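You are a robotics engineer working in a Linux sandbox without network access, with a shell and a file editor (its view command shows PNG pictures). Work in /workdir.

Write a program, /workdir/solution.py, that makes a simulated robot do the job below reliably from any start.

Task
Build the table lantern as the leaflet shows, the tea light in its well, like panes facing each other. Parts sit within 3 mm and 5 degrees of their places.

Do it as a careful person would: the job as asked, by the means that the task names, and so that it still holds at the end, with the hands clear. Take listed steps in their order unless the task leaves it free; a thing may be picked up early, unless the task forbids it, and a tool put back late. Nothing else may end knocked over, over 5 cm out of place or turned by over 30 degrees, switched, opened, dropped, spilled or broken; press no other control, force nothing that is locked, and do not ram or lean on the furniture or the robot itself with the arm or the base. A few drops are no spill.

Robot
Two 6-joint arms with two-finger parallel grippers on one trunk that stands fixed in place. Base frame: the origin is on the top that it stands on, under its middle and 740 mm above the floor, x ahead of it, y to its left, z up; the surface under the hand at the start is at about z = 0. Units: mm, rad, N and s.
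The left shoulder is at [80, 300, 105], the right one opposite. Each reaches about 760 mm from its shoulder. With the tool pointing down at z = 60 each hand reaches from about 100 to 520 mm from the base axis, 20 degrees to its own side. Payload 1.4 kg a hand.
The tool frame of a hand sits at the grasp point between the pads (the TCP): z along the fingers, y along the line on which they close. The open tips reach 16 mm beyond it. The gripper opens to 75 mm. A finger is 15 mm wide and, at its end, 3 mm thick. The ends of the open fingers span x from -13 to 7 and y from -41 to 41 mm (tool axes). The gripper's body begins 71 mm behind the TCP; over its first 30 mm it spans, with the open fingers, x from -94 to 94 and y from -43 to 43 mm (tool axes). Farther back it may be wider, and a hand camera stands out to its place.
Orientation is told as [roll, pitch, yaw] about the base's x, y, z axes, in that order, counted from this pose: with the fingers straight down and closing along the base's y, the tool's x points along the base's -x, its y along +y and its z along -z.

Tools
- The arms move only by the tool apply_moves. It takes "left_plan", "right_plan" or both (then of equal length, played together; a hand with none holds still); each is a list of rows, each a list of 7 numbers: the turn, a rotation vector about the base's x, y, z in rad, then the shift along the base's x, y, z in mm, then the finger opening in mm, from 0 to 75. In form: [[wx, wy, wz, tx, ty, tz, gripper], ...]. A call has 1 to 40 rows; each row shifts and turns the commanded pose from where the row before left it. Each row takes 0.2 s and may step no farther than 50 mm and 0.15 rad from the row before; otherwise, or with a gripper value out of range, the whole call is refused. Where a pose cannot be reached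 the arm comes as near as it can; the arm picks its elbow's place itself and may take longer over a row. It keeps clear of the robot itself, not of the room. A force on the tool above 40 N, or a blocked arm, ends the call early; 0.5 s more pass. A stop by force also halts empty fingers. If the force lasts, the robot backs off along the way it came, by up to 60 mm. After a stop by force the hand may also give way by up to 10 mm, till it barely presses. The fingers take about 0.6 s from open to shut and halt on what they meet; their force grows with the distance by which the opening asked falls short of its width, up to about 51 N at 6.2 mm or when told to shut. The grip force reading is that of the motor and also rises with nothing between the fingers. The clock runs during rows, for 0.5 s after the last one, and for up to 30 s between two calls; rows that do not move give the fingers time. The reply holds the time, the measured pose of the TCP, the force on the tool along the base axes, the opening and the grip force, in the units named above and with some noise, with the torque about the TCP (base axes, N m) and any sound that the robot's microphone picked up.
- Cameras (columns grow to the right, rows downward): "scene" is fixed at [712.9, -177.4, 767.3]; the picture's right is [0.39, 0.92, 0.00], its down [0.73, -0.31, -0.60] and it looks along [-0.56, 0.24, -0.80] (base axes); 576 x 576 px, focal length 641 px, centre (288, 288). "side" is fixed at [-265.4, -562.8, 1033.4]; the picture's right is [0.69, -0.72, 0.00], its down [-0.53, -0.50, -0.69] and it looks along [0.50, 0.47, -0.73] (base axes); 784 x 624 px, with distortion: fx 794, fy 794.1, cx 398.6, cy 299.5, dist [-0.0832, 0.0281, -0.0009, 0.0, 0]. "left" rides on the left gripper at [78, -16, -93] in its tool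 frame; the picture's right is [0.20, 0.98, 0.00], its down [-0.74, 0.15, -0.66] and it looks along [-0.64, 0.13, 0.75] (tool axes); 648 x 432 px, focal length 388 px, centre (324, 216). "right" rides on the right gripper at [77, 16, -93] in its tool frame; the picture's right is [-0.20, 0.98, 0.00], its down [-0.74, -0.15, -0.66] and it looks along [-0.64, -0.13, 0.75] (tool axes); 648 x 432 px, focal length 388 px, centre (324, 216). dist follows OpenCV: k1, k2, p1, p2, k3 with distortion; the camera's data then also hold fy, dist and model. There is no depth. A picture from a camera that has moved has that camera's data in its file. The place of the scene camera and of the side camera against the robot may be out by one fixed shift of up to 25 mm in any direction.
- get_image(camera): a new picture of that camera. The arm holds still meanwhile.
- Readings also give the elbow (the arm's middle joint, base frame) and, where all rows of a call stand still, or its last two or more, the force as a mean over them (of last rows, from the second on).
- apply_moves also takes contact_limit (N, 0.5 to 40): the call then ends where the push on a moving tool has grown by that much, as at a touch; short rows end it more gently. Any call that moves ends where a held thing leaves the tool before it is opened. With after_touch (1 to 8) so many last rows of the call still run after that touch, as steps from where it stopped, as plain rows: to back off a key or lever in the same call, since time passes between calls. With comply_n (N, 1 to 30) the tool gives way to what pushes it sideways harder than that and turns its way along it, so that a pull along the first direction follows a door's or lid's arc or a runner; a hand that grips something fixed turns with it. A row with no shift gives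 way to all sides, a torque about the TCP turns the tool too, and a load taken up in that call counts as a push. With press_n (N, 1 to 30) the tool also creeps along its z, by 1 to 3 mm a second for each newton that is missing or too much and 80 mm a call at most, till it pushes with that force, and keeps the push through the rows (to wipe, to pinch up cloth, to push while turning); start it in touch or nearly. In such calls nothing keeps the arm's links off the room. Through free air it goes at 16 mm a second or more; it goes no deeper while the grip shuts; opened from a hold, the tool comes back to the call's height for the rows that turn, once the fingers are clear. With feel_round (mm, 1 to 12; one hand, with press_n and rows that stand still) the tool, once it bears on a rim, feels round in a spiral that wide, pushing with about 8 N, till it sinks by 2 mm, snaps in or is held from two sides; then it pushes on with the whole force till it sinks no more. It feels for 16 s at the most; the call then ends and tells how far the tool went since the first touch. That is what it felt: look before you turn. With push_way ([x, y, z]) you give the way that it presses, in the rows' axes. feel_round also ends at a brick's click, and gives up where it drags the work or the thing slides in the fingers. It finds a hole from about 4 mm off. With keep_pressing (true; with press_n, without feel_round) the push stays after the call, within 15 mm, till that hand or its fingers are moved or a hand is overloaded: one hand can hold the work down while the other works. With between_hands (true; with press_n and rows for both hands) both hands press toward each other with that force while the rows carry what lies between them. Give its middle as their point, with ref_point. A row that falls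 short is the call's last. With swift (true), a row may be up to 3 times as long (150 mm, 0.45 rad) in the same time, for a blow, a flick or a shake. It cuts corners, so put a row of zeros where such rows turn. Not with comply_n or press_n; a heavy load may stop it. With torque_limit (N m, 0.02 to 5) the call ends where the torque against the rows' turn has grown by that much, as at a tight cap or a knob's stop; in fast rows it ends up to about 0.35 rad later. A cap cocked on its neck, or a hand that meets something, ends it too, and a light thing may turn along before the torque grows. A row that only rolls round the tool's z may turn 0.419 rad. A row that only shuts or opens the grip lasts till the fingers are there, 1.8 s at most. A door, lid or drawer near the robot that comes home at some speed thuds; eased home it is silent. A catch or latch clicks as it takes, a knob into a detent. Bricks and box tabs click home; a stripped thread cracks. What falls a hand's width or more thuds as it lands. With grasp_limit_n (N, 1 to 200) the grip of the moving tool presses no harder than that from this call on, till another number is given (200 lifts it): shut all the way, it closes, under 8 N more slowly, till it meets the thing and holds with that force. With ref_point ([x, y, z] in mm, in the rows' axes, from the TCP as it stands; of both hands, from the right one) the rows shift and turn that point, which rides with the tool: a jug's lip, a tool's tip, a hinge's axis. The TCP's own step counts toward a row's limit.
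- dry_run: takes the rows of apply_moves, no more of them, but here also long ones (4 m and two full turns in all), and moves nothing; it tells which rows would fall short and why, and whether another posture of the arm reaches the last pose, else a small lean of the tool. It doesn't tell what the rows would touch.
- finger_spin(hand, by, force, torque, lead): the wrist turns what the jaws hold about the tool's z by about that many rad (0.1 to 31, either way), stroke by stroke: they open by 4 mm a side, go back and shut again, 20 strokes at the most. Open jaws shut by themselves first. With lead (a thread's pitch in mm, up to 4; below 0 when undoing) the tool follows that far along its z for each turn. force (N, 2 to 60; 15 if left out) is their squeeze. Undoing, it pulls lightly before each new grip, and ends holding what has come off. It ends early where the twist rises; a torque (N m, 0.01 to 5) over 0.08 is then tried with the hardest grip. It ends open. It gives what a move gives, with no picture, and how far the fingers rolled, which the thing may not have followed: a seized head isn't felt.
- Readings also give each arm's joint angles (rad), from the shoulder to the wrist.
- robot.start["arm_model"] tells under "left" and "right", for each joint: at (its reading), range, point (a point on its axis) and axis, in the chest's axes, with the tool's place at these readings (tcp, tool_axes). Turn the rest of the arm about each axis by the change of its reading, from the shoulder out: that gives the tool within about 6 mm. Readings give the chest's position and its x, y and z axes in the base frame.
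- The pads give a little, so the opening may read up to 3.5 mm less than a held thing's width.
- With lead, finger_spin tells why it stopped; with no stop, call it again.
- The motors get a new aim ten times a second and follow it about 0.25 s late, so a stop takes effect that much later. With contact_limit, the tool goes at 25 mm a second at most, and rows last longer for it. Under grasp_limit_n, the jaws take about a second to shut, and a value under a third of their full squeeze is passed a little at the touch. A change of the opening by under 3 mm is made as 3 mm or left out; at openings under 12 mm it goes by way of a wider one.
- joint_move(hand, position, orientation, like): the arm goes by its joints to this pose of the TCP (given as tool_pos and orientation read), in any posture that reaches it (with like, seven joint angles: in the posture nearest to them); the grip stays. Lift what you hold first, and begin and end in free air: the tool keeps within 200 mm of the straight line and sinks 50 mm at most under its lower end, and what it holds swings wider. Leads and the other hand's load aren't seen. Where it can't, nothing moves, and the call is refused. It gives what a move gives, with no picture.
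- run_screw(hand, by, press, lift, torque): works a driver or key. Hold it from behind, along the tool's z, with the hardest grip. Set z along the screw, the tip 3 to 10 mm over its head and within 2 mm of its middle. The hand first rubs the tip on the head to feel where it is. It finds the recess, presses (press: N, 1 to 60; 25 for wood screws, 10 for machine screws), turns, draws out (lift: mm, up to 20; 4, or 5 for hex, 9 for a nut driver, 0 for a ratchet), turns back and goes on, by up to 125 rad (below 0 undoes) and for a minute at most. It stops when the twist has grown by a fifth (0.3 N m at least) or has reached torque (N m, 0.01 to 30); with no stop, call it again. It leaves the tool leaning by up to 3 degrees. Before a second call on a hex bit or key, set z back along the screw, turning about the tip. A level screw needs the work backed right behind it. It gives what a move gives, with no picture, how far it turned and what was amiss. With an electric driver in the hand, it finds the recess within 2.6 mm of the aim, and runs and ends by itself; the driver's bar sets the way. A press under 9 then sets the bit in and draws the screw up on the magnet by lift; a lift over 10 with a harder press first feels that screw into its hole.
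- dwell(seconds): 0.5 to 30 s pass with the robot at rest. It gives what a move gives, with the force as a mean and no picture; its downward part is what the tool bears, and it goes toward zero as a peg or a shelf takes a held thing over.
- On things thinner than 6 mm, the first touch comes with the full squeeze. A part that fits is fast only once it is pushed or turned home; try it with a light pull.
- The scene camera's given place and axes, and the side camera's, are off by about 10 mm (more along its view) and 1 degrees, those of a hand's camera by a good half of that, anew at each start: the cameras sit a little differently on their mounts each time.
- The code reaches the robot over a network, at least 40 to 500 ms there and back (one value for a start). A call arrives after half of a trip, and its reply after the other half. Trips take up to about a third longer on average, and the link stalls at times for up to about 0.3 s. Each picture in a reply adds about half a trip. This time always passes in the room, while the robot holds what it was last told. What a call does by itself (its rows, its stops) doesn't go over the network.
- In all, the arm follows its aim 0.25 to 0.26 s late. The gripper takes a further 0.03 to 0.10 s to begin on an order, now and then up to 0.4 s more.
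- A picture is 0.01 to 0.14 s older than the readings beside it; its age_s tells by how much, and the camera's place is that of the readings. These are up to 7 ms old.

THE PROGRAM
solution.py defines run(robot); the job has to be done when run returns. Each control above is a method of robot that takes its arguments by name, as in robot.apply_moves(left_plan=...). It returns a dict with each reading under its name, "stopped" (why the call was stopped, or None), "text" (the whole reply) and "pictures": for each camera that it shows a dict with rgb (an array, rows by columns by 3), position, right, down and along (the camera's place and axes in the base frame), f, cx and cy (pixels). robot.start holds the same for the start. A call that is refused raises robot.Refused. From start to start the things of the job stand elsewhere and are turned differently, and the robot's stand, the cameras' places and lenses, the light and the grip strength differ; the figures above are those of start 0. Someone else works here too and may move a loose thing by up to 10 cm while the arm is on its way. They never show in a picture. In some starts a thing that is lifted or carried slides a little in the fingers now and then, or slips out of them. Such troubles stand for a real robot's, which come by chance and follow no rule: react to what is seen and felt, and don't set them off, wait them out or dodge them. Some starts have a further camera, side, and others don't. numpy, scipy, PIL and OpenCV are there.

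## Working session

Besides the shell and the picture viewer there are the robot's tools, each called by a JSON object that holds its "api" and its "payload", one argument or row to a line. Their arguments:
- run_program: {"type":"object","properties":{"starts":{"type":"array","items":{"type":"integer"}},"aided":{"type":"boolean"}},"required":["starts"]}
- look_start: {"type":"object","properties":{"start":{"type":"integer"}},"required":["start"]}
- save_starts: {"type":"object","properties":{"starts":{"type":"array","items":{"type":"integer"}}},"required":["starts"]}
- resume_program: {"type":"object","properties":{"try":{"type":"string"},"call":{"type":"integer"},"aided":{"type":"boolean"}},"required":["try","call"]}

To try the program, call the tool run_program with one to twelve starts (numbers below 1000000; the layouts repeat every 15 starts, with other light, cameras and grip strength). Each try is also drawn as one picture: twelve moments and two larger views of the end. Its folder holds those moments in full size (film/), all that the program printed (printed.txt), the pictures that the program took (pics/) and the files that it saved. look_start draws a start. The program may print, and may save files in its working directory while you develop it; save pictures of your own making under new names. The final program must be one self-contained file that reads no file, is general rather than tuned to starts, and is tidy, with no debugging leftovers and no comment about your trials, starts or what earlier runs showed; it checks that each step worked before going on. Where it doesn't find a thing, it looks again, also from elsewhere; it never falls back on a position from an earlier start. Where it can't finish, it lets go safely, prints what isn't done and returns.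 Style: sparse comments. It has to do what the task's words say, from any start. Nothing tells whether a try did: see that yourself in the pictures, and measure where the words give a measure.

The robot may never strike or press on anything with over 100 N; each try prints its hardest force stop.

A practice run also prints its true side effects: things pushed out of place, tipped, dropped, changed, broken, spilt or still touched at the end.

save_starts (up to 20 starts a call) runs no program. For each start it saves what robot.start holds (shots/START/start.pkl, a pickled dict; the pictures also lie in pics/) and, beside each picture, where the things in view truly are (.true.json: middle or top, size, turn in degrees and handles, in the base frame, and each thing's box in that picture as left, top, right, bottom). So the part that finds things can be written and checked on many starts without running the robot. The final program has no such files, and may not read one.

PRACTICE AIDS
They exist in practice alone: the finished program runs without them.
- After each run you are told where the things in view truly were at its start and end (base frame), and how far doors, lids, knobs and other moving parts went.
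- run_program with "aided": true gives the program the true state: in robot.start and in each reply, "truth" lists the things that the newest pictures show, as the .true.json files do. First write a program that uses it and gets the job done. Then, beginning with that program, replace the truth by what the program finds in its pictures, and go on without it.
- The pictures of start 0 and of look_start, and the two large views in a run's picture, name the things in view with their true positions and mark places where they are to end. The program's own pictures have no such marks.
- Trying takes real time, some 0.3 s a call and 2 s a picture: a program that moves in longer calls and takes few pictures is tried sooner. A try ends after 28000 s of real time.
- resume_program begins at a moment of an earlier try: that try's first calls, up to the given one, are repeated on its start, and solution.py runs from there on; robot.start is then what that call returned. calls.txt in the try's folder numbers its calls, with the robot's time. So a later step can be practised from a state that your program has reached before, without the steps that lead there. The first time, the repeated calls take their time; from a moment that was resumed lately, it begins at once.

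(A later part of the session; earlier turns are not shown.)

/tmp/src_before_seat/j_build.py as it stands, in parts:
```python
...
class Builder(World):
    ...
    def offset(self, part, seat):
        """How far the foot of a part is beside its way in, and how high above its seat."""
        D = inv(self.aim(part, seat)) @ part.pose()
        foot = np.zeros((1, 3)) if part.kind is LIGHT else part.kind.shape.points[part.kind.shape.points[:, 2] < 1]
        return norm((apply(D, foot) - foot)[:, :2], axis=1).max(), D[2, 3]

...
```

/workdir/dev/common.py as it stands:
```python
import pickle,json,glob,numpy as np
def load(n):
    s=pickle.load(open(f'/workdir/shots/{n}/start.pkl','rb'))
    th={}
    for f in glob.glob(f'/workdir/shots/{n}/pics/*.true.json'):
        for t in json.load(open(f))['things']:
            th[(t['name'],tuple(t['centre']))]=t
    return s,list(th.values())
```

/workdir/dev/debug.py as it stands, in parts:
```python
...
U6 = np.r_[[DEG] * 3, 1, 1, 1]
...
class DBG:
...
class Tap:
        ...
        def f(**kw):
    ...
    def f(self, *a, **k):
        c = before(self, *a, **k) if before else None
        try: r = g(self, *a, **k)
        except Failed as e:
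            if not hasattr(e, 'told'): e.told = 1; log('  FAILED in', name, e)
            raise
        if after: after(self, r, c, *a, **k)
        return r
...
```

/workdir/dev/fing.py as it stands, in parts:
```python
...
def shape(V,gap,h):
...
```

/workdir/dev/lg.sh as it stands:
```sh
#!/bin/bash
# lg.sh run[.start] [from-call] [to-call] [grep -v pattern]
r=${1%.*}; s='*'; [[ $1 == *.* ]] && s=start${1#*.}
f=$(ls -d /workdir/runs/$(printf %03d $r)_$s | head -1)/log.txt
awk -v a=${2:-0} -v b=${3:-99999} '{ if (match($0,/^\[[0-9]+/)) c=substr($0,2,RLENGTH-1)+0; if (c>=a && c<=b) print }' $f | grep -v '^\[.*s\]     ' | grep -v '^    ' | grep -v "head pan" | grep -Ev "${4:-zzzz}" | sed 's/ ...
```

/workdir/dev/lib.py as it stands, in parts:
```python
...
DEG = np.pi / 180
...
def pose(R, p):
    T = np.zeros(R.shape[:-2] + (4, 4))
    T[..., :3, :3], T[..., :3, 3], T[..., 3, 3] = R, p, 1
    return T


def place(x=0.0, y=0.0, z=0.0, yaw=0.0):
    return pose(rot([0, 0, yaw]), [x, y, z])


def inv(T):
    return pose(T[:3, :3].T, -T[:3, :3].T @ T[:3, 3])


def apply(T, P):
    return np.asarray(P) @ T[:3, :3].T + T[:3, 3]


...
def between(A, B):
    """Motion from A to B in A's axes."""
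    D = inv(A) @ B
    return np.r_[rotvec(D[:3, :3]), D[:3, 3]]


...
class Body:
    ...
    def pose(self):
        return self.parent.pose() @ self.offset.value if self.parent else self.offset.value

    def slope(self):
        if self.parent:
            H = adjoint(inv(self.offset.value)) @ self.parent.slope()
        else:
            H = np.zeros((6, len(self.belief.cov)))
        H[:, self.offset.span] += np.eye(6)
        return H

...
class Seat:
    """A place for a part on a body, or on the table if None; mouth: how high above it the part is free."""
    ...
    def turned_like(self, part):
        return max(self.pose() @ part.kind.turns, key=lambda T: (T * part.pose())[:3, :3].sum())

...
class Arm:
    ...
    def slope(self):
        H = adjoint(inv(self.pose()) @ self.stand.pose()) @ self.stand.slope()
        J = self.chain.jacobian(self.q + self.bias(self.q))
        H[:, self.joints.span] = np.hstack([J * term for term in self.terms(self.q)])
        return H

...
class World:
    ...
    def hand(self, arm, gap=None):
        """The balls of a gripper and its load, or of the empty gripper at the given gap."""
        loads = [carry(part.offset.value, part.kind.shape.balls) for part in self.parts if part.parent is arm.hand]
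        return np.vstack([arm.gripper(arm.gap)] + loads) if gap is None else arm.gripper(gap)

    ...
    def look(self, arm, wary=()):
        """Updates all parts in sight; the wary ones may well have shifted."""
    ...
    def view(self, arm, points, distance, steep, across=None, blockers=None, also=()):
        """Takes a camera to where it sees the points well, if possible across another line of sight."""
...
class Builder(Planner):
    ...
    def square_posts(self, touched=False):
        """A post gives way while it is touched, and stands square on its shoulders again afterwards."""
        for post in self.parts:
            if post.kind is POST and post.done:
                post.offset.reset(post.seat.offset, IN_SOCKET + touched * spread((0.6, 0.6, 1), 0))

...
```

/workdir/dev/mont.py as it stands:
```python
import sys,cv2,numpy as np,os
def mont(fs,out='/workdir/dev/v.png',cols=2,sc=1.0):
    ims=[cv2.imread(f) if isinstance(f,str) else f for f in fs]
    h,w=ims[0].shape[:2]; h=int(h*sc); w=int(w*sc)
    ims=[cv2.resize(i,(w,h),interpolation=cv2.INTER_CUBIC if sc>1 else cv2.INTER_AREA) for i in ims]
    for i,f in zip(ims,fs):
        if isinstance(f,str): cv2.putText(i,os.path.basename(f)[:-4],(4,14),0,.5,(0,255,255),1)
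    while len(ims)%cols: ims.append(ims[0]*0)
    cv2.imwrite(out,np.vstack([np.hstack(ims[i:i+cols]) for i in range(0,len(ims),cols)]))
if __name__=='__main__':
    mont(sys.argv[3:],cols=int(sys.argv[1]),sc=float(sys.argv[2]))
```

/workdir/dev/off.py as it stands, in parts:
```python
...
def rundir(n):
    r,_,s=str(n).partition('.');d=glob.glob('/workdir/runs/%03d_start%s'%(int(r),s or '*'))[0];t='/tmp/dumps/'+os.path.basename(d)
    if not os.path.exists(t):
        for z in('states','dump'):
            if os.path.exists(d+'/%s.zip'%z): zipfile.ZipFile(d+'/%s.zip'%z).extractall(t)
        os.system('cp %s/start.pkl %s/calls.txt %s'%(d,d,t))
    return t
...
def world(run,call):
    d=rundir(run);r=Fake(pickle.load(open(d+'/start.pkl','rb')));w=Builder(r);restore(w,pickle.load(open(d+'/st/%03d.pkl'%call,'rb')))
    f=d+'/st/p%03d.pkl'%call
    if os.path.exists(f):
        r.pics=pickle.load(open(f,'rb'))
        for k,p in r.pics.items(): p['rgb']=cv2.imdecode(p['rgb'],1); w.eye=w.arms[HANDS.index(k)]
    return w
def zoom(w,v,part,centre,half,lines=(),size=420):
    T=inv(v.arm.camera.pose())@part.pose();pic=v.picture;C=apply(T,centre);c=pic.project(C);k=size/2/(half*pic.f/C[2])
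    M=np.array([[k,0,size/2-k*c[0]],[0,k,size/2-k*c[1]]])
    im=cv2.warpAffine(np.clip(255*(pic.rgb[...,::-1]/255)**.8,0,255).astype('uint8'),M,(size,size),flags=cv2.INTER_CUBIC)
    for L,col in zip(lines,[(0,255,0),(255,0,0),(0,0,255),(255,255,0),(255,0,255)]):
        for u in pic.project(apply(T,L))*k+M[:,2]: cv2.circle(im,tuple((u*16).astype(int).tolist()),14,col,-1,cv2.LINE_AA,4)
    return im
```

```bash
cd /workdir/dev && N=14 W=200 ./lg.sh 37.80 370 398 'glide'; N=12 W=220 ./lg.sh 37.68 499 515 'glide|travel'; cat > /tmp/a.py <<'E'
exec(open('/workdir/dev/off.py').read())
d=rundir('37.80');e=rundir('37.68')
os.system('cd /workdir/dev; python3 mont.py 2 0.7 %s/ov/396.jpg %s/ov/397.jpg %s/ov/504.jpg %s/ov/505.jpg'%(d,d,e,e))
E
python3 /tmp/a.py
```

```text
[370 628s] travel right [251 -17 254] q [0.81 0.05 1.07 1.54 -0.64 -0.88] lead [7 -5 9 -3 -3 -3] rt 4.8 dt 3.3
[371 628s] look right top fr 0.97/11; post h 0.90/13; star p 0.82/23; !post 0.49/12 
[372 636s] travel left [151 39 222] q [-1.24 -0.36 1.59 1.34 -0.29 -0.76] lead [5 -0 11 -10 10 3] rt 12.1 dt 8.0
[373 636s] look left post h 0.82/9; pane h 0.92/18; base 0.87/13; star p 0.79/66; tea li 0.89/7; post 0.73/43; post 0.89/23; post 0.80/65; post 0.81/57; heart 0.86/26; star p 0.86/18; heart 0.79/30 
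[374 636s] look right top fr 0.97/11; post h 0.89/13; star p 0.81/23; !post 0.55/12 
[376 640s] look left post h 0.82/9; pane h 0.92/18; base 0.87/13; star p 0.74/65; tea li 0.89/7; post 0.74/43; post 0.91/13; post 0.82/62; post 0.81/57; heart 0.86/26; star p 0.86/16; heart 0.79/30 
[377 640s] look right top fr 0.97/17; post h 0.90/15; star p 0.85/25; post 0.74/20; star p 0.91/7 
[377 640s] hold: pad [13.5 0.3 87 ] up in tool [-41.8 0.1]
[380 644s] look left post h 0.83/9; pane h 0.92/18; base 0.87/13; star p 0.80/65; tea li 0.89/7; post 0.74/43; post 0.90/13; post 0.81/63; post 0.81/57; heart 0.86/26; star p 0.86/16; heart 0.79/30 
[381 644s] look right top fr 0.95/18; post h 0.89/14; star p 0.84/23; post 0.73/19; star p 0.89/6 
[381 644s] hold: pad [14.4 0.1 87.1] up in tool [-41.9 0 ]
[389 656s] look left post h 0.84/9; pane h 0.91/18; base 0.87/13; star p 0.79/59; tea li 0.89/7; post 0.75/42; post 0.91/10; post 0.85/60; post 0.80/57; heart 0.86/26; star p 0.89/12; heart 0.79/30 
[390 656s] look right top fr 0.97/17; post h 0.93/10; star p 0.84/23; post 0.84/22; star p 0.73/8 
[390 656s] hold: pad [14.6 0.1 87.1] up in tool [-41.9 -0 ]
[499 782s] look left roof 0.79/9; heart 0.72/12; post 0.65/15; post 0.75/23; heart 0.74/17; !post 0.54/9; !post 0.24/10 
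[500 782s] look right pane h 0.96/7; !post 0.55/40 
[500 782s] hold: pad [28.2 0.1 88.6] up in tool [-48.1 -0.2]
[500 782s] INSERTED [0.6 0.9] low 0
[502 786s] fingers right 26 -> 26.2 0.1 moved [0.1 -0 0 ]
[504 788s] look right pane h 0.96/16; post 0.57/30; post 0.56/11; star p 0.76/8; star p 0.65/17; !post 0.52/6 
[505 788s] look left roof 0.80/13; post 0.56/9; post 0.62/15; post 0.75/23; heart 0.73/17; heart 0.77/20; !post 0.31/7 
[505 788s] DELIVERED heart pane [-13.5 0.5 -0.4 -0.7 -18.6 0.6] 
[508 804s] look left base 0.81/23; pane h 0.92/28; tea li 0.81/13; post 0.58/13; heart 0.72/24; star p 0.69/28; star p 0.76/10; !post 0.51/15; !post 0.44/15; !heart 0.38/20 
[511 818s] fingers right 75.0 -> 75.0 0.0 moved [-0.3 1.2 0 ]
[512 818s] look right top fr 0.88/60; roof 0.88/19; base 0.93/22; pane h 0.96/19; post 0.83/33; post 0.84/30; post 0.67/15; post 0.61/10; heart 0.80/15; star p 0.79/7; star p 0.71/11; heart 0.74/30 
[512 818s] FAILED in fill the heart pane isn't seated
```

View /workdir/dev/v.png

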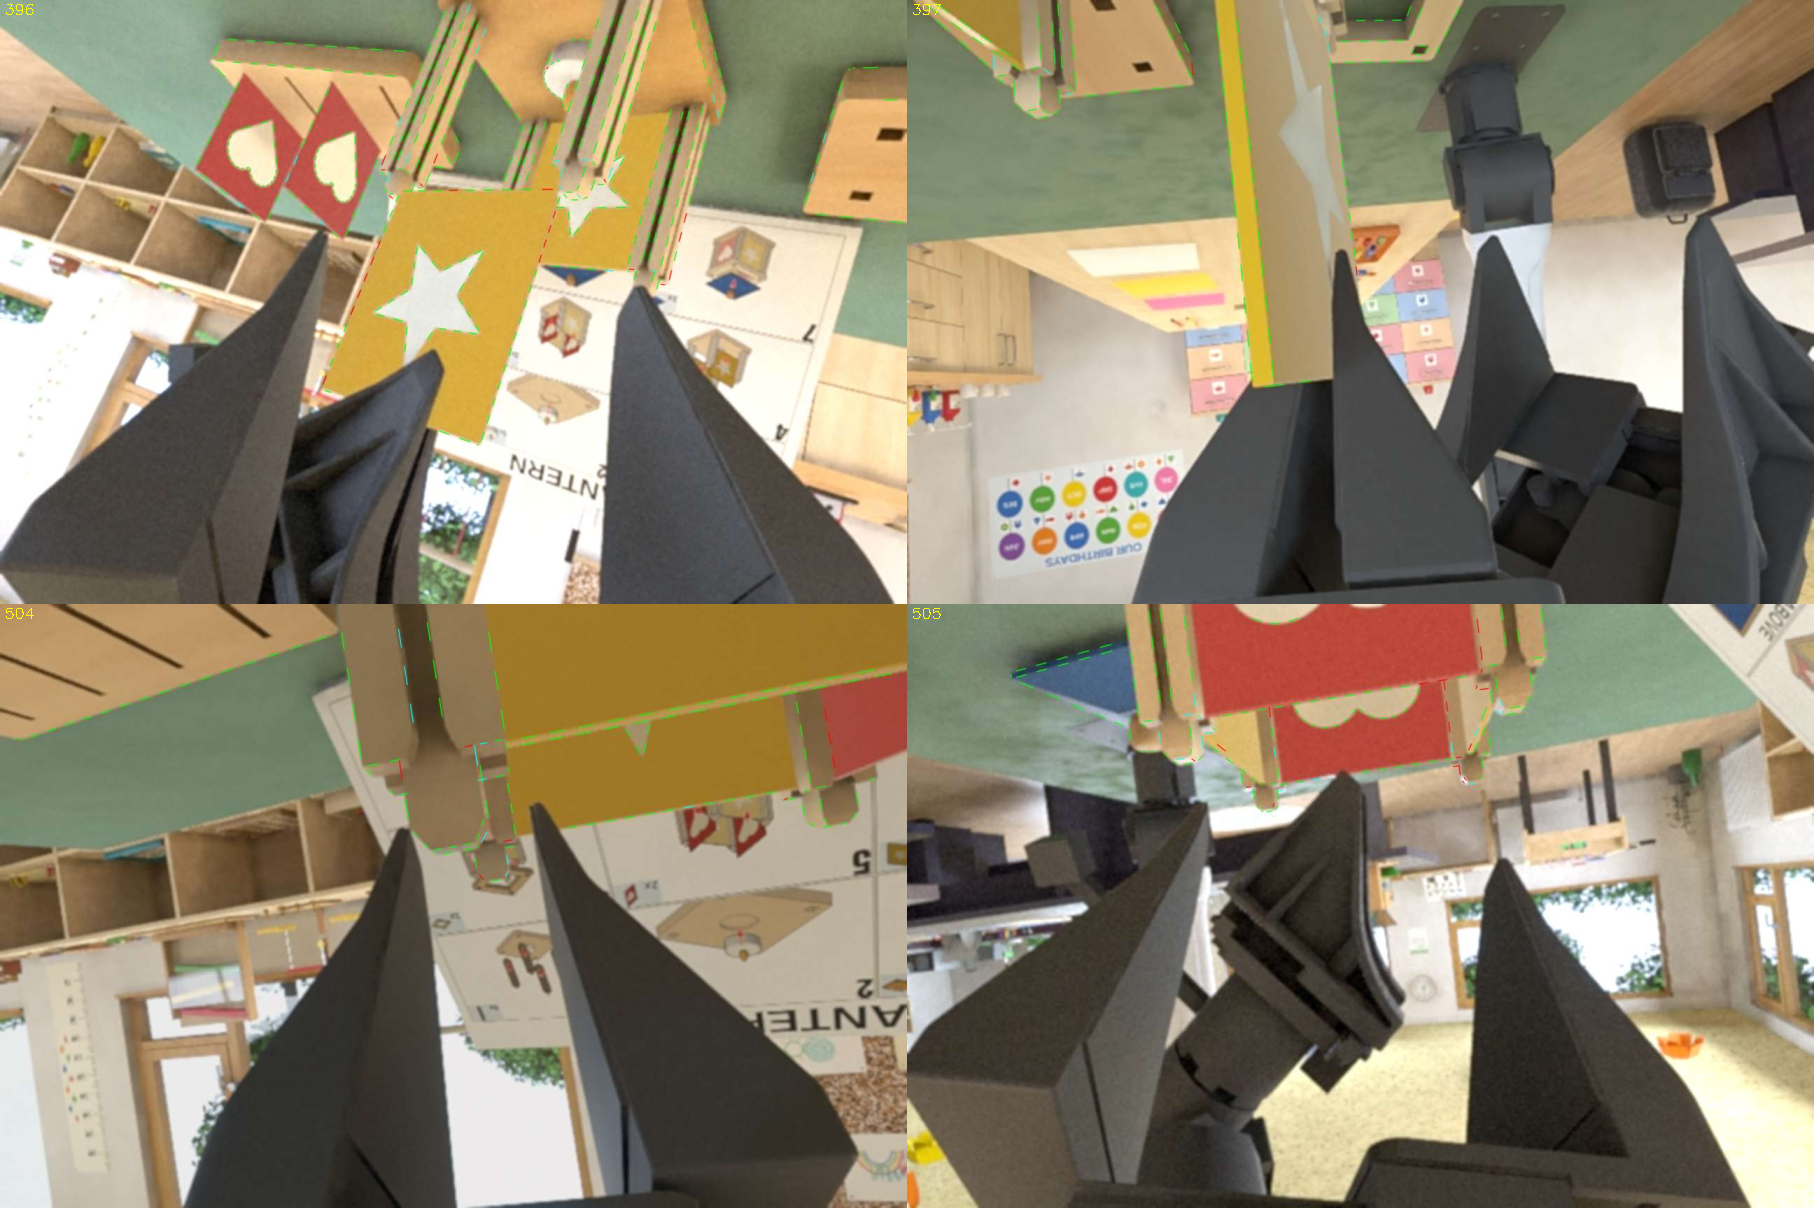

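```bash
cd /workdir/dev && cat > /tmp/a.py <<'E'
exec(open('/workdir/dev/off.py').read())
log=lambda *a:0
rows=[]
for c in (389,407,422,436,455):
    w=world('37.80',c);part=[p for p in w.parts if p.parent is w.arms[1].hand][0]
    w.look(w.eye,[w.base,part]);v=DBG.view
    seat=Seat(w.base,place(0,-52,20),121);U=seat.turned_like(part)
    print(c,(apply(inv(U)@part.pose(),[[-46,0,0],[46,0,0]])).round(1).tolist(),(between(U,part.pose())/U6).round(1),[ (between(p.seat.pose(),p.pose())/U6).round(1)[:3].tolist() for p in w.parts[6:10]])
    E=part.kind.shape.edges;L=np.vstack([np.linspace(e[:3],e[3:6],40) for e in E[:12]])
    PP=[]
    for p in w.parts[6:10]:
        E=p.kind.shape.edges;PP.append(apply(inv(part.pose())@p.pose(),np.vstack([E[:,:3],E[:,3:6]])))
    rows.append(np.vstack([zoom(w,v,part,[s*48,0,0],16,[L,np.vstack(PP)],380) for s in(-1,1)]))
cv2.imwrite('/workdir/dev/v.png',np.hstack(rows))
E
python3 /tmp/a.py; N=60 W=120 ./lg.sh 37.80 280 345 'look|hold|travel' | awk '{print $1,$6,$8,$9,$10}' | tr '\n' ';'
```

```text
389 [[-44.5, -2.1, 110.2], [47.5, -2.6, 111.6]] [ -1.   -0.8  -0.3   1.5  -2.3 110.9] [[0.1, -0.0, 0.7], [0.1, 0.1, -0.1], [-2.2, -1.2, -0.2], [-0.1, -0.5, 0.4]]
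407 [[-40.4, -2.1, 109.9], [51.5, -1.7, 112.3]] [ -0.8  -1.5   0.3   5.6  -1.9 111.1] [[-0.1, 0.1, 0.7], [0.0, 0.0, -0.2], [-2.0, -2.5, -0.6], [-0.4, -2.2, 0.5]]
422 [[-43.0, -1.6, 110.0], [49.0, -1.8, 111.5]] [ -0.7  -0.9  -0.1   3.   -1.7 110.7] [[-0.0, 0.1, 0.7], [0.0, 0.0, -0.1], [-1.8, -1.8, -0.7], [-0.1, -1.2, 0.3]]
436 [[-43.3, -1.4, 110.1], [48.7, -1.7, 111.4]] [ -0.9  -0.8  -0.2   2.7  -1.5 110.7] [[-0.1, 0.1, 0.7], [0.0, 0.0, -0.0], [-1.8, -1.4, -0.6], [-0.1, -1.0, 0.3]]
455 [[-43.4, 0.8, 109.9], [48.6, 0.3, 111.3]] [ -0.4  -0.9  -0.3   2.6   0.5 110.6] [[-0.2, 0.2, 0.6], [0.0, -0.0, -0.1], [-1.0, -1.6, -0.2], [-0.2, -0.9, 0.3]]
[281 -> 0.2 moved [-0.9;[285 239.4 [-3.3 -1.5 -2.5];[288 240.2 [-0.2 -0.3 -1.6];[289 240.2 [-1 -0.7 -1.7];[292 240.2 [-0.5 -0.6 -1.8];[293 242.7 [0.3 0.3 0.7];[294 244.0 [-0.1 0.3 2;[295 241.6 [-1.4 -1.1 -0.4];[296 241.3 [-1 -0.9 -0.6];[297 234.5 [0.1 0.1 -1.9];[298 229.4 [-1.4 -1 -0.1];[299 228.2 [-2.1 -1.4 3.7];[300 227.7 [-1.8 0 4.5];[301 226.5 [-1.6 0.2 4;[302 224.9 [-1.5 1.1 3.5];[303 225.6 [-1.3 1 5.9];[304 225.8 [-0.5 1.5 5.3];[307 232.3 [-0.3 -2.1 -3.3];[310 235.7 [1.3 -0.8 0.1];[311 235.6 [-0.8 -1.2 0.1];[314 237.3 [-1.1 -0.8 1.7];[315 236.6 [-1.3 -0.7 1;[316 236.5 [-1.5 -0.4 0.9];[317 235.6 [-1.5 -0.8 0.1];[318 235.2 [-0.9 -0.6 -0.4];[319 229.5 [-0.9 -1.3 -0.8];[320 227.4 [-1.4 -1.2 2.9];[321 227.0 [-1.9 -1.1 4.6];[322 227.5 [-0.7 0.9 5.5];[325 233.6 [-0.7 -0.6 -4.2];[328 241.3 [-0.3 -1.1 3.5];[329 235.7 [-0.1 -1 -2.1];[332 238.5 [0.6 -0.3 0.7];[333 232.4 [-0.4 0.8 -1.1];[334 227.7 [-1.9 -0.6 0.3];[335 227.9 [-2.1 -1.9 5.1];[336 226.8 [-1.1 -1 4;[337 219.8 [0.5 0.3 -1.9];[338 213.7 [-0.7 -0.7 -1.1];[339 193.6 [-0.8 -0.6 -2.2];[340 177.3 [-1.3 -0.7 1.6];[341 158.7 [-0.5 0.2 -0.6];[342 140.8 [-0.3 0.1 0.1];[343 128.0 [-0.1 0.2 -1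;[344 123.5 [-0.3 -0.3 0.9];[345 120.7 [-0.1 -0.4 2.2];
```

View /workdir/dev/v.png

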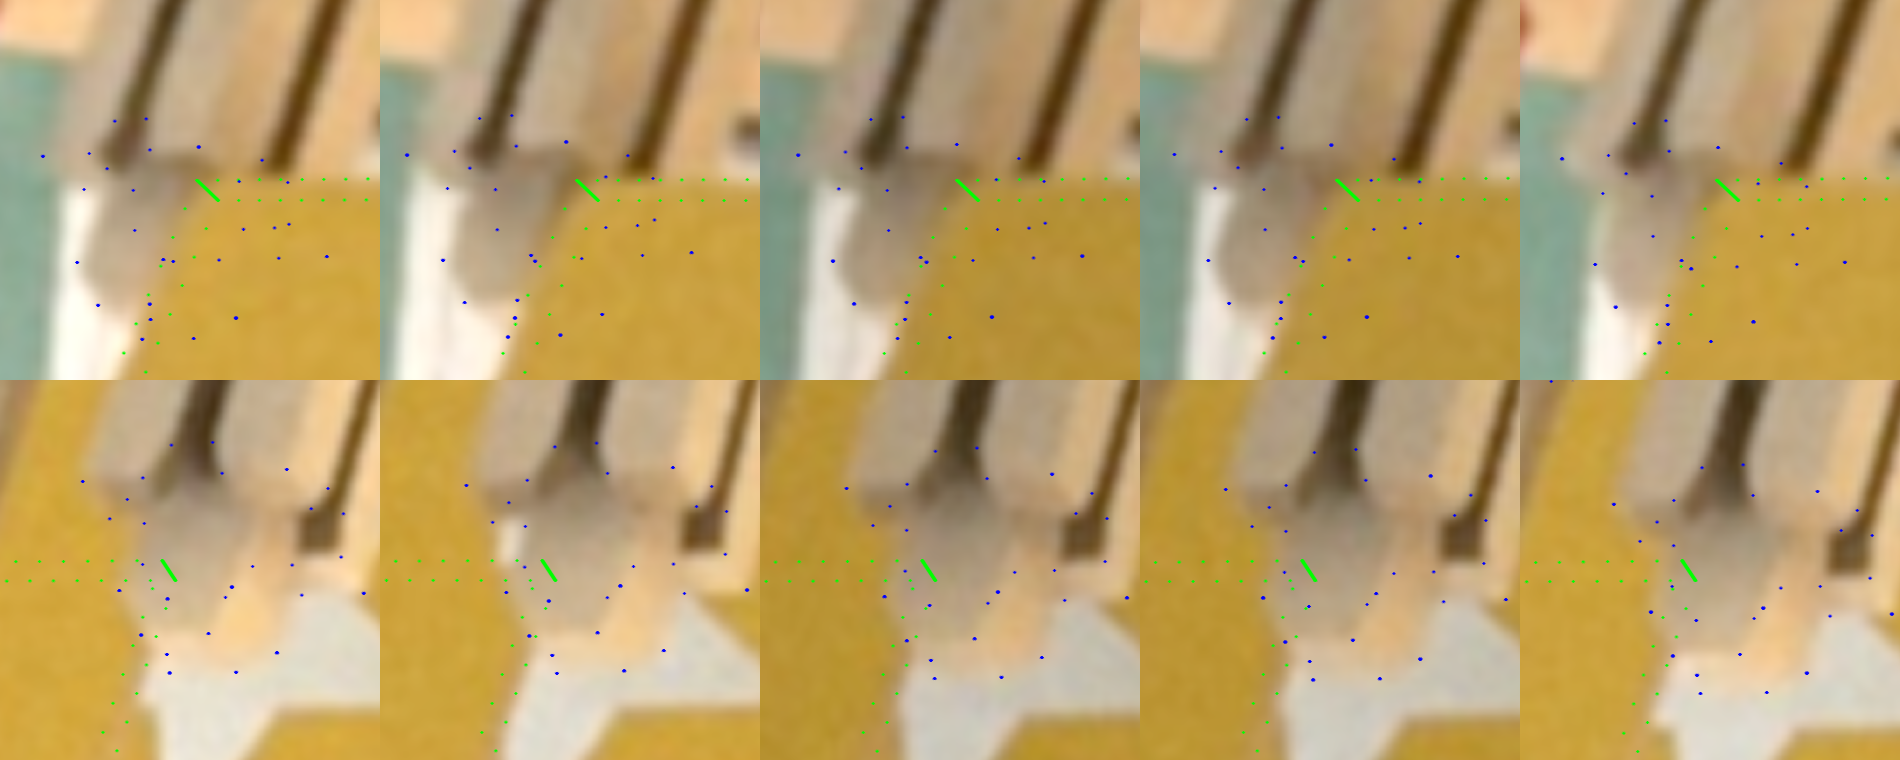

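```bash
cd /workdir/dev && cat > /tmp/a.py <<'E'
exec(open('/workdir/dev/off.py').read())
log=lambda *a:0
rows=[]
for c in (373,380,396,414,429,443,462,472):
    w=world('37.80',c);part=[p for p in w.parts if p.parent is w.arms[1].hand][0]
    seat=Seat(w.base,place(0,-52,20),121)
    def rep(tag):
        U=seat.turned_like(part)
        print(c,tag,(apply(inv(U)@part.pose(),[[-46,0,0],[46,0,0]])).round(1).tolist(),[apply(inv(U)@p.pose(),[0,0,121]).round(1)[:2].tolist() for p in w.parts[8:10]],[round(DBG.view.ms[p].share,2) for p in w.parts[8:10]])
    w.look(w.eye,[w.base,part]);v=DBG.view;rep('tight')
    if len(rows)<5:
        r=[]
        for p in w.parts[8:10]:
            E=p.kind.shape.edges;E2=part.kind.shape.edges
            r.append(zoom(w,v,p,[0,0,120],20,[np.vstack([E[:,:3],E[:,3:6]]),apply(inv(p.pose())@part.pose(),np.vstack([np.linspace(e[:3],e[3:6],40) for e in E2[:12]]))],380))
        rows.append(np.vstack(r))
    w=world('37.80',c);part=[p for p in w.parts if p.parent is w.arms[1].hand][0];seat=Seat(w.base,place(0,-52,20),121)
    w.square_posts(True);w.look(w.eye,[w.base,part]);rep('loose')
cv2.imwrite('/workdir/dev/v.png',np.hstack(rows))
E
python3 /tmp/a.py
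```

```text
373 tight [[-47.0, 2.1, 142.5], [45.0, 2.1, 142.5]] [[-51.7, -0.3], [52.0, 0.1]] [np.float64(0.79), np.float64(0.79)]
373 loose [[-47.0, 2.1, 142.5], [45.0, 2.1, 142.5]] [[-51.4, -0.2], [52.0, 0.2]] [np.float64(0.8), np.float64(0.79)]
380 tight [[-47.6, 2.2, 122.7], [44.4, 1.7, 122.4]] [[-51.7, -0.2], [51.9, 0.1]] [np.float64(0.8), np.float64(0.78)]
380 loose [[-47.6, 2.2, 122.7], [44.4, 1.7, 122.4]] [[-51.5, -0.1], [51.9, 0.2]] [np.float64(0.8), np.float64(0.78)]
396 tight [[-45.4, 1.6, 119.4], [46.6, 1.9, 119.6]] [[-51.4, -0.1], [52.0, 0.2]] [np.float64(0.79), np.float64(0.79)]
396 loose [[-45.4, 1.6, 119.4], [46.6, 1.9, 119.6]] [[-51.4, -0.1], [52.0, 0.2]] [np.float64(0.79), np.float64(0.79)]
414 tight [[-46.7, 2.1, 121.6], [45.3, 1.9, 121.5]] [[-51.7, -0.2], [52.0, 0.0]] [np.float64(0.8), np.float64(0.79)]
414 loose [[-46.7, 2.1, 121.6], [45.3, 1.9, 121.5]] [[-51.5, -0.1], [51.9, 0.1]] [np.float64(0.8), np.float64(0.79)]
429 tight [[-45.5, 0.5, 124.0], [46.5, 0.7, 124.1]] [[-51.8, -0.2], [52.0, 0.1]] [np.float64(0.8), np.float64(0.78)]
429 loose [[-45.5, 0.5, 124.0], [46.5, 0.7, 124.1]] [[-51.7, -0.2], [52.0, 0.2]] [np.float64(0.8), np.float64(0.79)]
443 tight [[-46.3, 2.7, 125.4], [45.7, 2.1, 125.5]] [[-51.8, -0.2], [52.0, 0.1]] [np.float64(0.8), np.float64(0.79)]
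443 loose [[-46.3, 2.7, 125.4], [45.7, 2.2, 125.4]] [[-51.6, -0.2], [52.0, 0.3]] [np.float64(0.8), np.float64(0.79)]
462 tight [[-47.3, 0.8, 123.2], [44.7, 0.3, 122.9]] [[-51.7, -0.2], [51.9, 0.1]] [np.float64(0.8), np.float64(0.79)]
462 loose [[-47.3, 0.8, 123.2], [44.7, 0.3, 122.9]] [[-51.5, -0.2], [51.9, 0.3]] [np.float64(0.8), np.float64(0.79)]
472 tight [[-46.5, 2.0, 118.9], [45.5, 1.8, 118.0]] [[-51.6, -0.1], [51.9, 0.1]] [np.float64(0.8), np.float64(0.78)]
472 loose [[-46.5, 2.0, 118.9], [45.5, 1.8, 118.0]] [[-51.6, -0.1], [51.9, 0.1]] [np.float64(0.8), np.float64(0.78)]
```

View /workdir/dev/v.png

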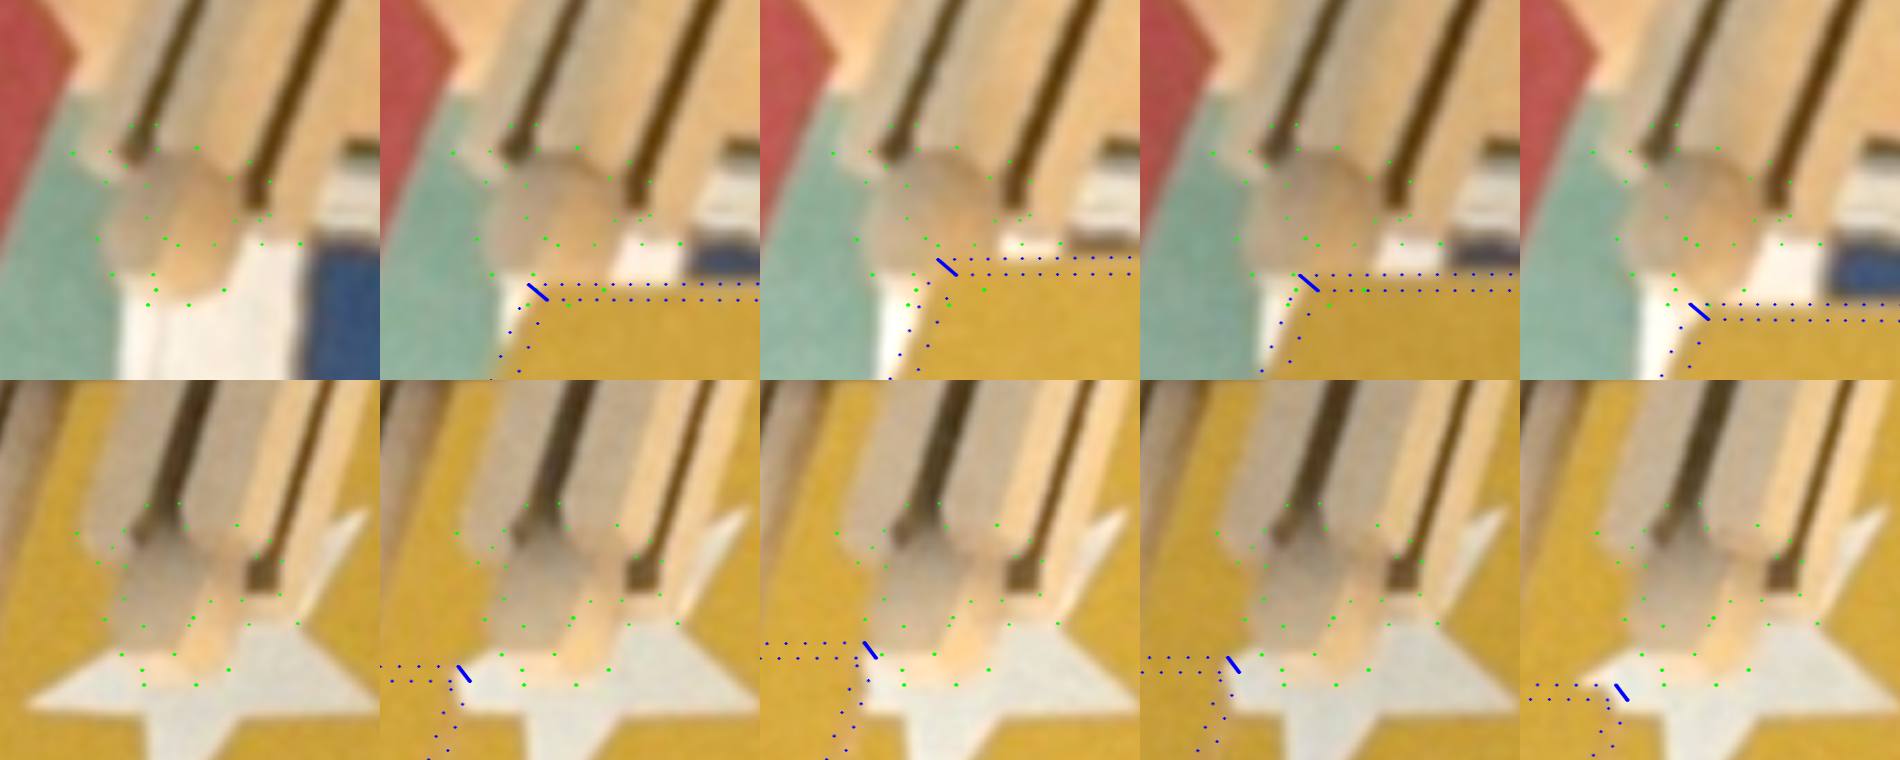

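```bash
cd /workdir/dev && cat > /tmp/a.py <<'E'
exec(open('/workdir/dev/off.py').read())
log=lambda *a:0
rows=[]
for c in (376,377,380,381,396,397,414,415,429,430,443,444,462,463,472,473):
    w=world('37.80',c);part=[p for p in w.parts if p.parent is w.arms[1].hand][0]
    seat=Seat(w.base,place(0,-52,20),121)
    def rep():
        U=seat.turned_like(part)
        return (apply(inv(U)@part.pose(),[[-46,0,0],[46,0,0]])).round(1)[:,:2].ravel()[[0,1,3]].tolist(),[between(place(),a.hand.offset.value)[3:].round(1).tolist() for a in w.arms]
    a=rep();w.look(w.eye,[w.base,part]);v=DBG.view;print(c,w.eye.side,a[0],'->',*rep())
    if c in(381,397,415,430,444):
        p=w.parts[9];E=p.kind.shape.edges;E2=part.kind.shape.edges
        rows.append(np.vstack([zoom(w,v,p,[0,0,120],20,[np.vstack([np.linspace(e[:3],e[3:6],12) for e in E]),apply(inv(p.pose())@part.pose(),np.vstack([np.linspace(e[:3],e[3:6],40) for e in E2[:12]]))],380) for p in w.parts[8:10]]))
cv2.imwrite('/workdir/dev/v.png',np.hstack(rows))
E
python3 /tmp/a.py
```

```text
376 left [-47.3, 4.6, 4.7] -> [-47.9, 4.8, 4.7] [[0.1, -0.1, 0.0], [-0.2, 0.1, -0.4]]
377 right [-47.9, 4.7, 4.7] -> [-47.8, 5.1, 4.7] [[0.1, -0.1, 0.0], [-0.1, -0.0, -0.4]]
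380 left [-46.5, 2.0, 1.7] -> [-47.6, 2.2, 1.7] [[0.1, -0.1, 0.0], [-0.1, -0.1, -0.5]]
381 right [-47.6, 2.2, 1.7] -> [-47.2, 2.7, 2.3] [[0.1, -0.1, 0.0], [-0.4, 0.1, -0.4]]
396 left [-45.3, 2.0, 2.3] -> [-45.4, 1.6, 1.9] [[0.1, -0.1, 0.0], [-0.1, -0.1, -0.2]]
397 right [-45.4, 1.6, 1.9] -> [-45.4, 2.0, 2.3] [[0.1, -0.2, 0.0], [-0.2, 0.0, -0.1]]
414 left [-46.8, 2.2, 2.0] -> [-46.7, 2.1, 1.9] [[0.1, -0.2, 0.0], [-0.3, 0.1, 0.0]]
415 right [-46.7, 2.1, 1.8] -> [-46.5, 2.5, 2.2] [[0.1, -0.2, 0.0], [-0.3, 0.1, 0.1]]
429 left [-45.3, 1.0, 1.1] -> [-45.5, 0.5, 0.7] [[0.1, -0.2, 0.0], [-0.1, -0.2, -0.1]]
430 right [-45.5, 0.5, 0.7] -> [-44.9, 0.8, 1.1] [[0.1, -0.2, 0.0], [-0.1, -0.1, -0.0]]
443 left [-46.2, 2.4, 1.8] -> [-46.3, 2.7, 2.1] [[0.1, -0.2, 0.0], [0.0, 0.3, 0.2]]
444 right [-46.3, 2.7, 2.1] -> [-45.9, 3.5, 3.0] [[0.1, -0.2, 0.0], [0.0, 0.2, 0.2]]
462 left [-47.0, 0.7, 0.2] -> [-47.3, 0.8, 0.3] [[0.1, -0.2, 0.0], [-0.1, 0.1, -0.4]]
463 right [-47.2, 0.8, 0.3] -> [-46.8, 1.3, 0.8] [[0.1, -0.2, 0.0], [-0.1, 0.2, -0.4]]
472 left [-46.3, 1.8, 1.7] -> [-46.5, 2.0, 1.8] [[0.1, -0.2, 0.0], [0.1, 0.0, -0.2]]
473 right [-46.5, 2.0, 1.8] -> [-46.3, 2.6, 2.5] [[0.1, -0.2, 0.0], [0.1, 0.1, -0.2]]
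```

```bash
cd /workdir/runs; for d in 037_*; do echo -n "${d##*start}: "; grep -E "     (base|post holder|pane holder) " $d/log.txt | sed 's/.*s\] *//; s/yaw [-0-9.]*//; s/  */ /g' | tr '\n' ' '; echo; done
```

```text
66: base [311. -4.2 9.7] tilt 0.4  post holder [418. 221.9 10.1] tilt 0.3  pane holder [ 403.3 -211.4 11.1] tilt 0.4  
67: base [361. 25.2 9.3] tilt 0.4  post holder [390.7 233.7 10. ] tilt 0.4  pane holder [ 402. -207.3 11. ] tilt 0.4  
68: base [351.8 -5.2 9.2] tilt 0.4  post holder [373. 186.8 10. ] tilt 0.3  pane holder [ 360.1 -215.9 11.1] tilt 0.4  
69: base [341.8 -0.1 9.7] tilt 0.4  post holder [454.4 187.1 10.2] tilt 0.4  pane holder [ 447.4 -211. 10.8] tilt 0.3  
70: base [334.6 14. 9.5] tilt 0.4  post holder [368.4 224.2 10. ] tilt 0.3  pane holder [ 401.5 -172.8 11.3] tilt 0.4  
71: base [356.9 50.3 9.5] tilt 0.4  post holder [442.3 211.6 9.9] tilt 0.3  pane holder [ 433.3 -164.1 11. ] tilt 0.3  
72: base [329.6 10.5 9.5] tilt 0.4  post holder [374.3 209. 10.2] tilt 0.4  pane holder [ 374.8 -176.2 11.1] tilt 0.4  
73: base [323.5 41.2 9.6] tilt 0.4  post holder [388.8 200.6 10.2] tilt 0.4  pane holder [ 379.2 -169.4 11.2] tilt 0.3  
76: base [320.2 11.3 9.4] tilt 0.3  post holder [397.7 208.4 9.9] tilt 0.3  pane holder [ 410.1 -249. 10.9] tilt 0.3  
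77: base [334.8 9.3 9.5] tilt 0.4  post holder [401.2 228.2 9.9] tilt 0.3  pane holder [ 403.1 -234.5 11.3] tilt 0.4  
80: base [301.7 -7.3 9.6] tilt 0.4  post holder [366. 194.2 10.1] tilt 0.3  pane holder [ 378.7 -229.4 10.9] tilt 0.4  
91: base [318.7 9.8 9.3] tilt 0.3  post holder [397.7 206.1 9.8] tilt 0.3  pane holder [ 406.5 -251.5 10.8] tilt 0.3  
```

```bash
cd /workdir/dev && cat > /tmp/a.py <<'E'
exec(open('/workdir/dev/off.py').read())
for run in ('37.80','37.68'):
  d=rundir(run);fs=sorted(int(f[:3]) for f in os.listdir(d+'/st') if f[0]!='p')
  for c in fs[1:12:2]+fs[14:200:18]:
    w=world(run,c);H=w.base.slope();S=np.sqrt(np.diag(H@w.belief.cov@H.T))/U6
    print(c,*['%s %s %.1f|'%(p.kind.name[:4],(p.pose()[:2,2]/DEG).round(2),p.pose()[2,3]) for p in w.parts[:5] if not p.lost],S[[0,5]],[(between(place(*a.chain.foot), a.stand.pose()) / U6).round(1)[[1,5]].tolist() for a in w.arms])
E
python3 /tmp/a.py | sed 's/  */ /g'
```

```text
10 post [ 0. -0.] -2.1| [1. 1.] [[-0.3, -0.4], [0.0, 0.0]]
14 top [0.15 0.04] -0.1| roof [ 0.08 -0. ] -0.1| base [0.1 0.02] -2.1| post [ 0.06 -0.04] -2.1| pane [0.03 0.03] -2.1| [0.09 0.1 ] [[-0.6, -0.0], [0.0, 0.0]]
22 top [0.14 0.05] -0.1| roof [ 0.14 -0.02] -0.1| base [0.07 0.01] -2.1| post [ 0.05 -0.03] -2.1| pane [0.04 0. ] -2.1| [0.08 0.1 ] [[-0.8, -0.2], [0.7, -1.4]]
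27 top [0.21 0.04] -0.2| roof [ 0.24 -0.07] -0.1| base [ 0.15 -0.03] -2.0| post [ 0.05 -0.03] -2.0| pane [ 0.1 -0. ] -2.1| [0.07 0.09] [[-0.8, -0.4], [-0.3, -3.0]]
32 top [0.24 0.02] -0.2| roof [ 0.25 -0.08] -0.1| base [ 0.19 -0.04] -2.0| post [ 0.07 -0.05] -2.0| pane [ 0.14 -0.04] -2.1| [0.07 0.09] [[-0.7, -0.2], [-0.3, -2.8]]
36 top [0.23 0.02] -0.2| roof [ 0.25 -0.08] -0.1| base [ 0.18 -0.03] -2.0| post [ 0.07 -0.05] -2.0| pane [ 0.15 -0.04] -2.1| [0.06 0.09] [[-0.7, -0.2], [-0.4, -3.1]]
47 top [0.23 0.02] -0.2| roof [ 0.25 -0.08] -0.1| base [ 0.19 -0.01] -2.0| post [ 0.07 -0.05] -2.0| pane [ 0.17 -0.03] -2.1| [0.05 0.09] [[-0.8, -0.3], [-0.5, -3.3]]
94 top [0.3 0.01] -0.2| roof [ 0.17 -0.06] -0.2| base [0.3 0. ] -1.8| post [ 0.15 -0.03] -2.1| pane [ 0.26 -0. ] -2.1| [0.04 0.08] [[-0.9, -0.4], [-0.5, -2.4]]
139 top [0.31 0.02] -0.3| roof [ 0.21 -0.06] -0.3| base [0.33 0.03] -1.8| post [ 0.2 -0.02] -2.1| pane [0.31 0.02] -2.1| [0.04 0.08] [[-0.8, -1.5], [-0.4, -2.2]]
184 top [0.34 0.02] -0.3| roof [ 0.24 -0.08] -0.3| base [0.38 0.03] -1.7| post [0.29 0. ] -2.1| pane [0.35 0.01] -2.0| [0.03 0.08] [[-0.9, -0.1], [-0.5, -2.0]]
228 top [0.38 0.05] -0.3| roof [ 0.25 -0.08] -0.3| base [0.4 0.03] -1.6| post [ 0.33 -0.01] -2.0| pane [ 0.36 -0. ] -2.1| [0.03 0.08] [[-0.9, 0.5], [-0.5, -2.1]]
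280 top [0.4 0.07] -0.4| roof [ 0.24 -0.08] -0.3| base [0.42 0.03] -1.6| post [ 0.34 -0.01] -2.0| pane [0.38 0. ] -2.1| [0.03 0.08] [[-0.9, 0.5], [-0.5, -2.4]]
331 top [0.4 0.06] -0.4| roof [ 0.24 -0.08] -0.3| base [0.42 0.03] -1.6| post [ 0.33 -0.01] -2.0| pane [0.38 0. ] -2.1| [0.03 0.08] [[-0.9, 0.5], [-0.6, -3.6]]
390 top [0.42 0.04] -0.4| roof [ 0.24 -0.08] -0.3| base [0.42 0.03] -1.6| post [ 0.33 -0.01] -2.0| pane [0.38 0. ] -2.1| [0.03 0.08] [[-0.9, 0.4], [-0.5, -3.1]]
437 top [0.42 0.04] -0.4| roof [ 0.24 -0.08] -0.3| base [0.41 0.03] -1.6| post [ 0.32 -0.02] -2.0| pane [0.37 0.01] -2.1| [0.03 0.08] [[-0.9, 0.4], [-0.5, -3.1]]
496 top [0.41 0.03] -0.4| roof [ 0.24 -0.08] -0.3| base [0.41 0.02] -1.5| post [ 0.33 -0.02] -2.0| pane [0.37 0.01] -2.1| [0.03 0.08] [[-0.9, 0.4], [-0.5, -3.1]]
555 top [0.41 0.03] -0.4| roof [ 0.24 -0.08] -0.3| base [0.4 0.02] -1.5| post [ 0.33 -0.02] -2.0| pane [0.37 0.02] -2.1| [0.03 0.08] [[-0.9, 0.8], [-0.5, -2.9]]
10 post [0. 0.] -2.1| [1. 1.] [[-0.2, -0.2], [0.0, 0.0]]
14 top [ 0.12 -0.02] -0.0| roof [ 0.04 -0.04] -0.1| base [0.04 0.05] -2.2| post [ 0. -0.02] -2.1| pane [0.02 0.06] -2.1| [0.09 0.1 ] [[-0.2, -0.4], [0.0, 0.0]]
21 top [ 0.14 -0.05] -0.0| roof [0.13 0. ] -0.2| base [0.15 0.04] -2.1| post [ 0.04 -0.04] -2.1| pane [0.13 0.02] -2.0| [0.08 0.09] [[-0.4, -0.3], [0.6, 0.6]]
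26 top [ 0.21 -0.02] -0.1| roof [0.15 0.02] -0.2| base [0.21 0.01] -2.1| post [ 0.1 -0.02] -2.1| pane [0.14 0.05] -2.0| [0.07 0.09] [[-0.4, -0.2], [-0.5, -2.4]]
31 top [0.24 0.01] -0.1| roof [0.15 0.02] -0.2| base [ 0.22 -0. ] -2.1| post [ 0.14 -0.02] -2.1| pane [0.13 0.08] -2.0| [0.06 0.09] [[-0.4, -0.3], [-0.6, -2.7]]
38 top [ 0.26 -0.02] -0.1| roof [0.16 0.08] -0.4| base [0.29 0.05] -2.0| post [0.17 0.01] -2.1| pane [0.19 0.07] -2.0| [0.05 0.09] [[-0.5, -0.4], [-0.5, -3.7]]
44 top [ 0.27 -0.02] -0.1| roof [0.19 0.1 ] -0.5| base [0.34 0.08] -2.0| post [0.17 0.01] -2.1| pane [0.23 0.09] -1.9| [0.05 0.09] [[-0.5, -0.4], [-0.6, -3.7]]
84 top [ 0.31 -0.06] -0.2| roof [0.2 0.08] -0.4| base [0.36 0.02] -2.0| post [0.23 0. ] -2.1| pane [0.32 0.13] -1.9| [0.04 0.09] [[-0.5, -1.0], [-0.5, -2.7]]
126 top [ 0.32 -0.06] -0.2| roof [0.2 0.07] -0.5| base [0.35 0.01] -2.0| post [ 0.28 -0.02] -2.1| pane [0.32 0.14] -1.9| [0.04 0.08] [[-0.5, -0.4], [-0.5, -2.7]]
168 top [ 0.35 -0.09] -0.2| roof [0.23 0.08] -0.5| base [0.37 0. ] -2.0| post [ 0.28 -0.03] -2.1| pane [0.33 0.12] -1.9| [0.03 0.08] [[-0.4, -0.3], [-0.5, -2.6]]
227 top [ 0.38 -0.08] -0.3| roof [0.2 0. ] -0.4| base [ 0.36 -0.01] -2.0| post [ 0.29 -0.04] -2.0| pane [0.33 0.11] -1.9| [0.03 0.08] [[-0.4, -0.1], [-0.5, -2.8]]
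267 top [ 0.39 -0.08] -0.3| roof [0.2 0. ] -0.4| base [ 0.36 -0.01] -1.9| post [ 0.3 -0.04] -2.1| pane [0.33 0.11] -2.0| [0.03 0.08] [[-0.4, 0.1], [-0.5, -2.8]]
328 top [ 0.4 -0.08] -0.3| roof [0.2 0. ] -0.4| base [ 0.36 -0.01] -1.9| post [ 0.3 -0.04] -2.1| pane [0.33 0.11] -2.0| [0.03 0.08] [[-0.4, 0.1], [-0.6, -2.9]]
373 top [ 0.4 -0.08] -0.3| roof [0.2 0. ] -0.4| base [ 0.36 -0.01] -1.9| post [ 0.3 -0.04] -2.1| pane [0.33 0.11] -2.0| [0.03 0.08] [[-0.4, -0.1], [-0.6, -2.9]]
432 top [ 0.41 -0.08] -0.3| roof [0.2 0. ] -0.4| base [ 0.38 -0.01] -1.9| post [ 0.32 -0.04] -2.1| pane [0.34 0.13] -1.9| [0.03 0.08] [[-0.4, 0.1], [-0.6, -3.3]]
478 top [ 0.41 -0.08] -0.3| roof [0.22 0.04] -0.4| base [ 0.39 -0.01] -1.9| post [ 0.32 -0.04] -2.1| pane [0.34 0.13] -1.9| [0.03 0.08] [[-0.4, -0.0], [-0.6, -3.6]]
542 top [0.9 0.32] 139.6| roof [0.26 0.06] -0.4| base [ 0.39 -0.02] -1.9| post [ 0.32 -0.04] -2.0| pane [0.33 0.12] -1.9| [0.03 0.08] [[-0.4, -0.0], [-0.6, -3.3]]
```

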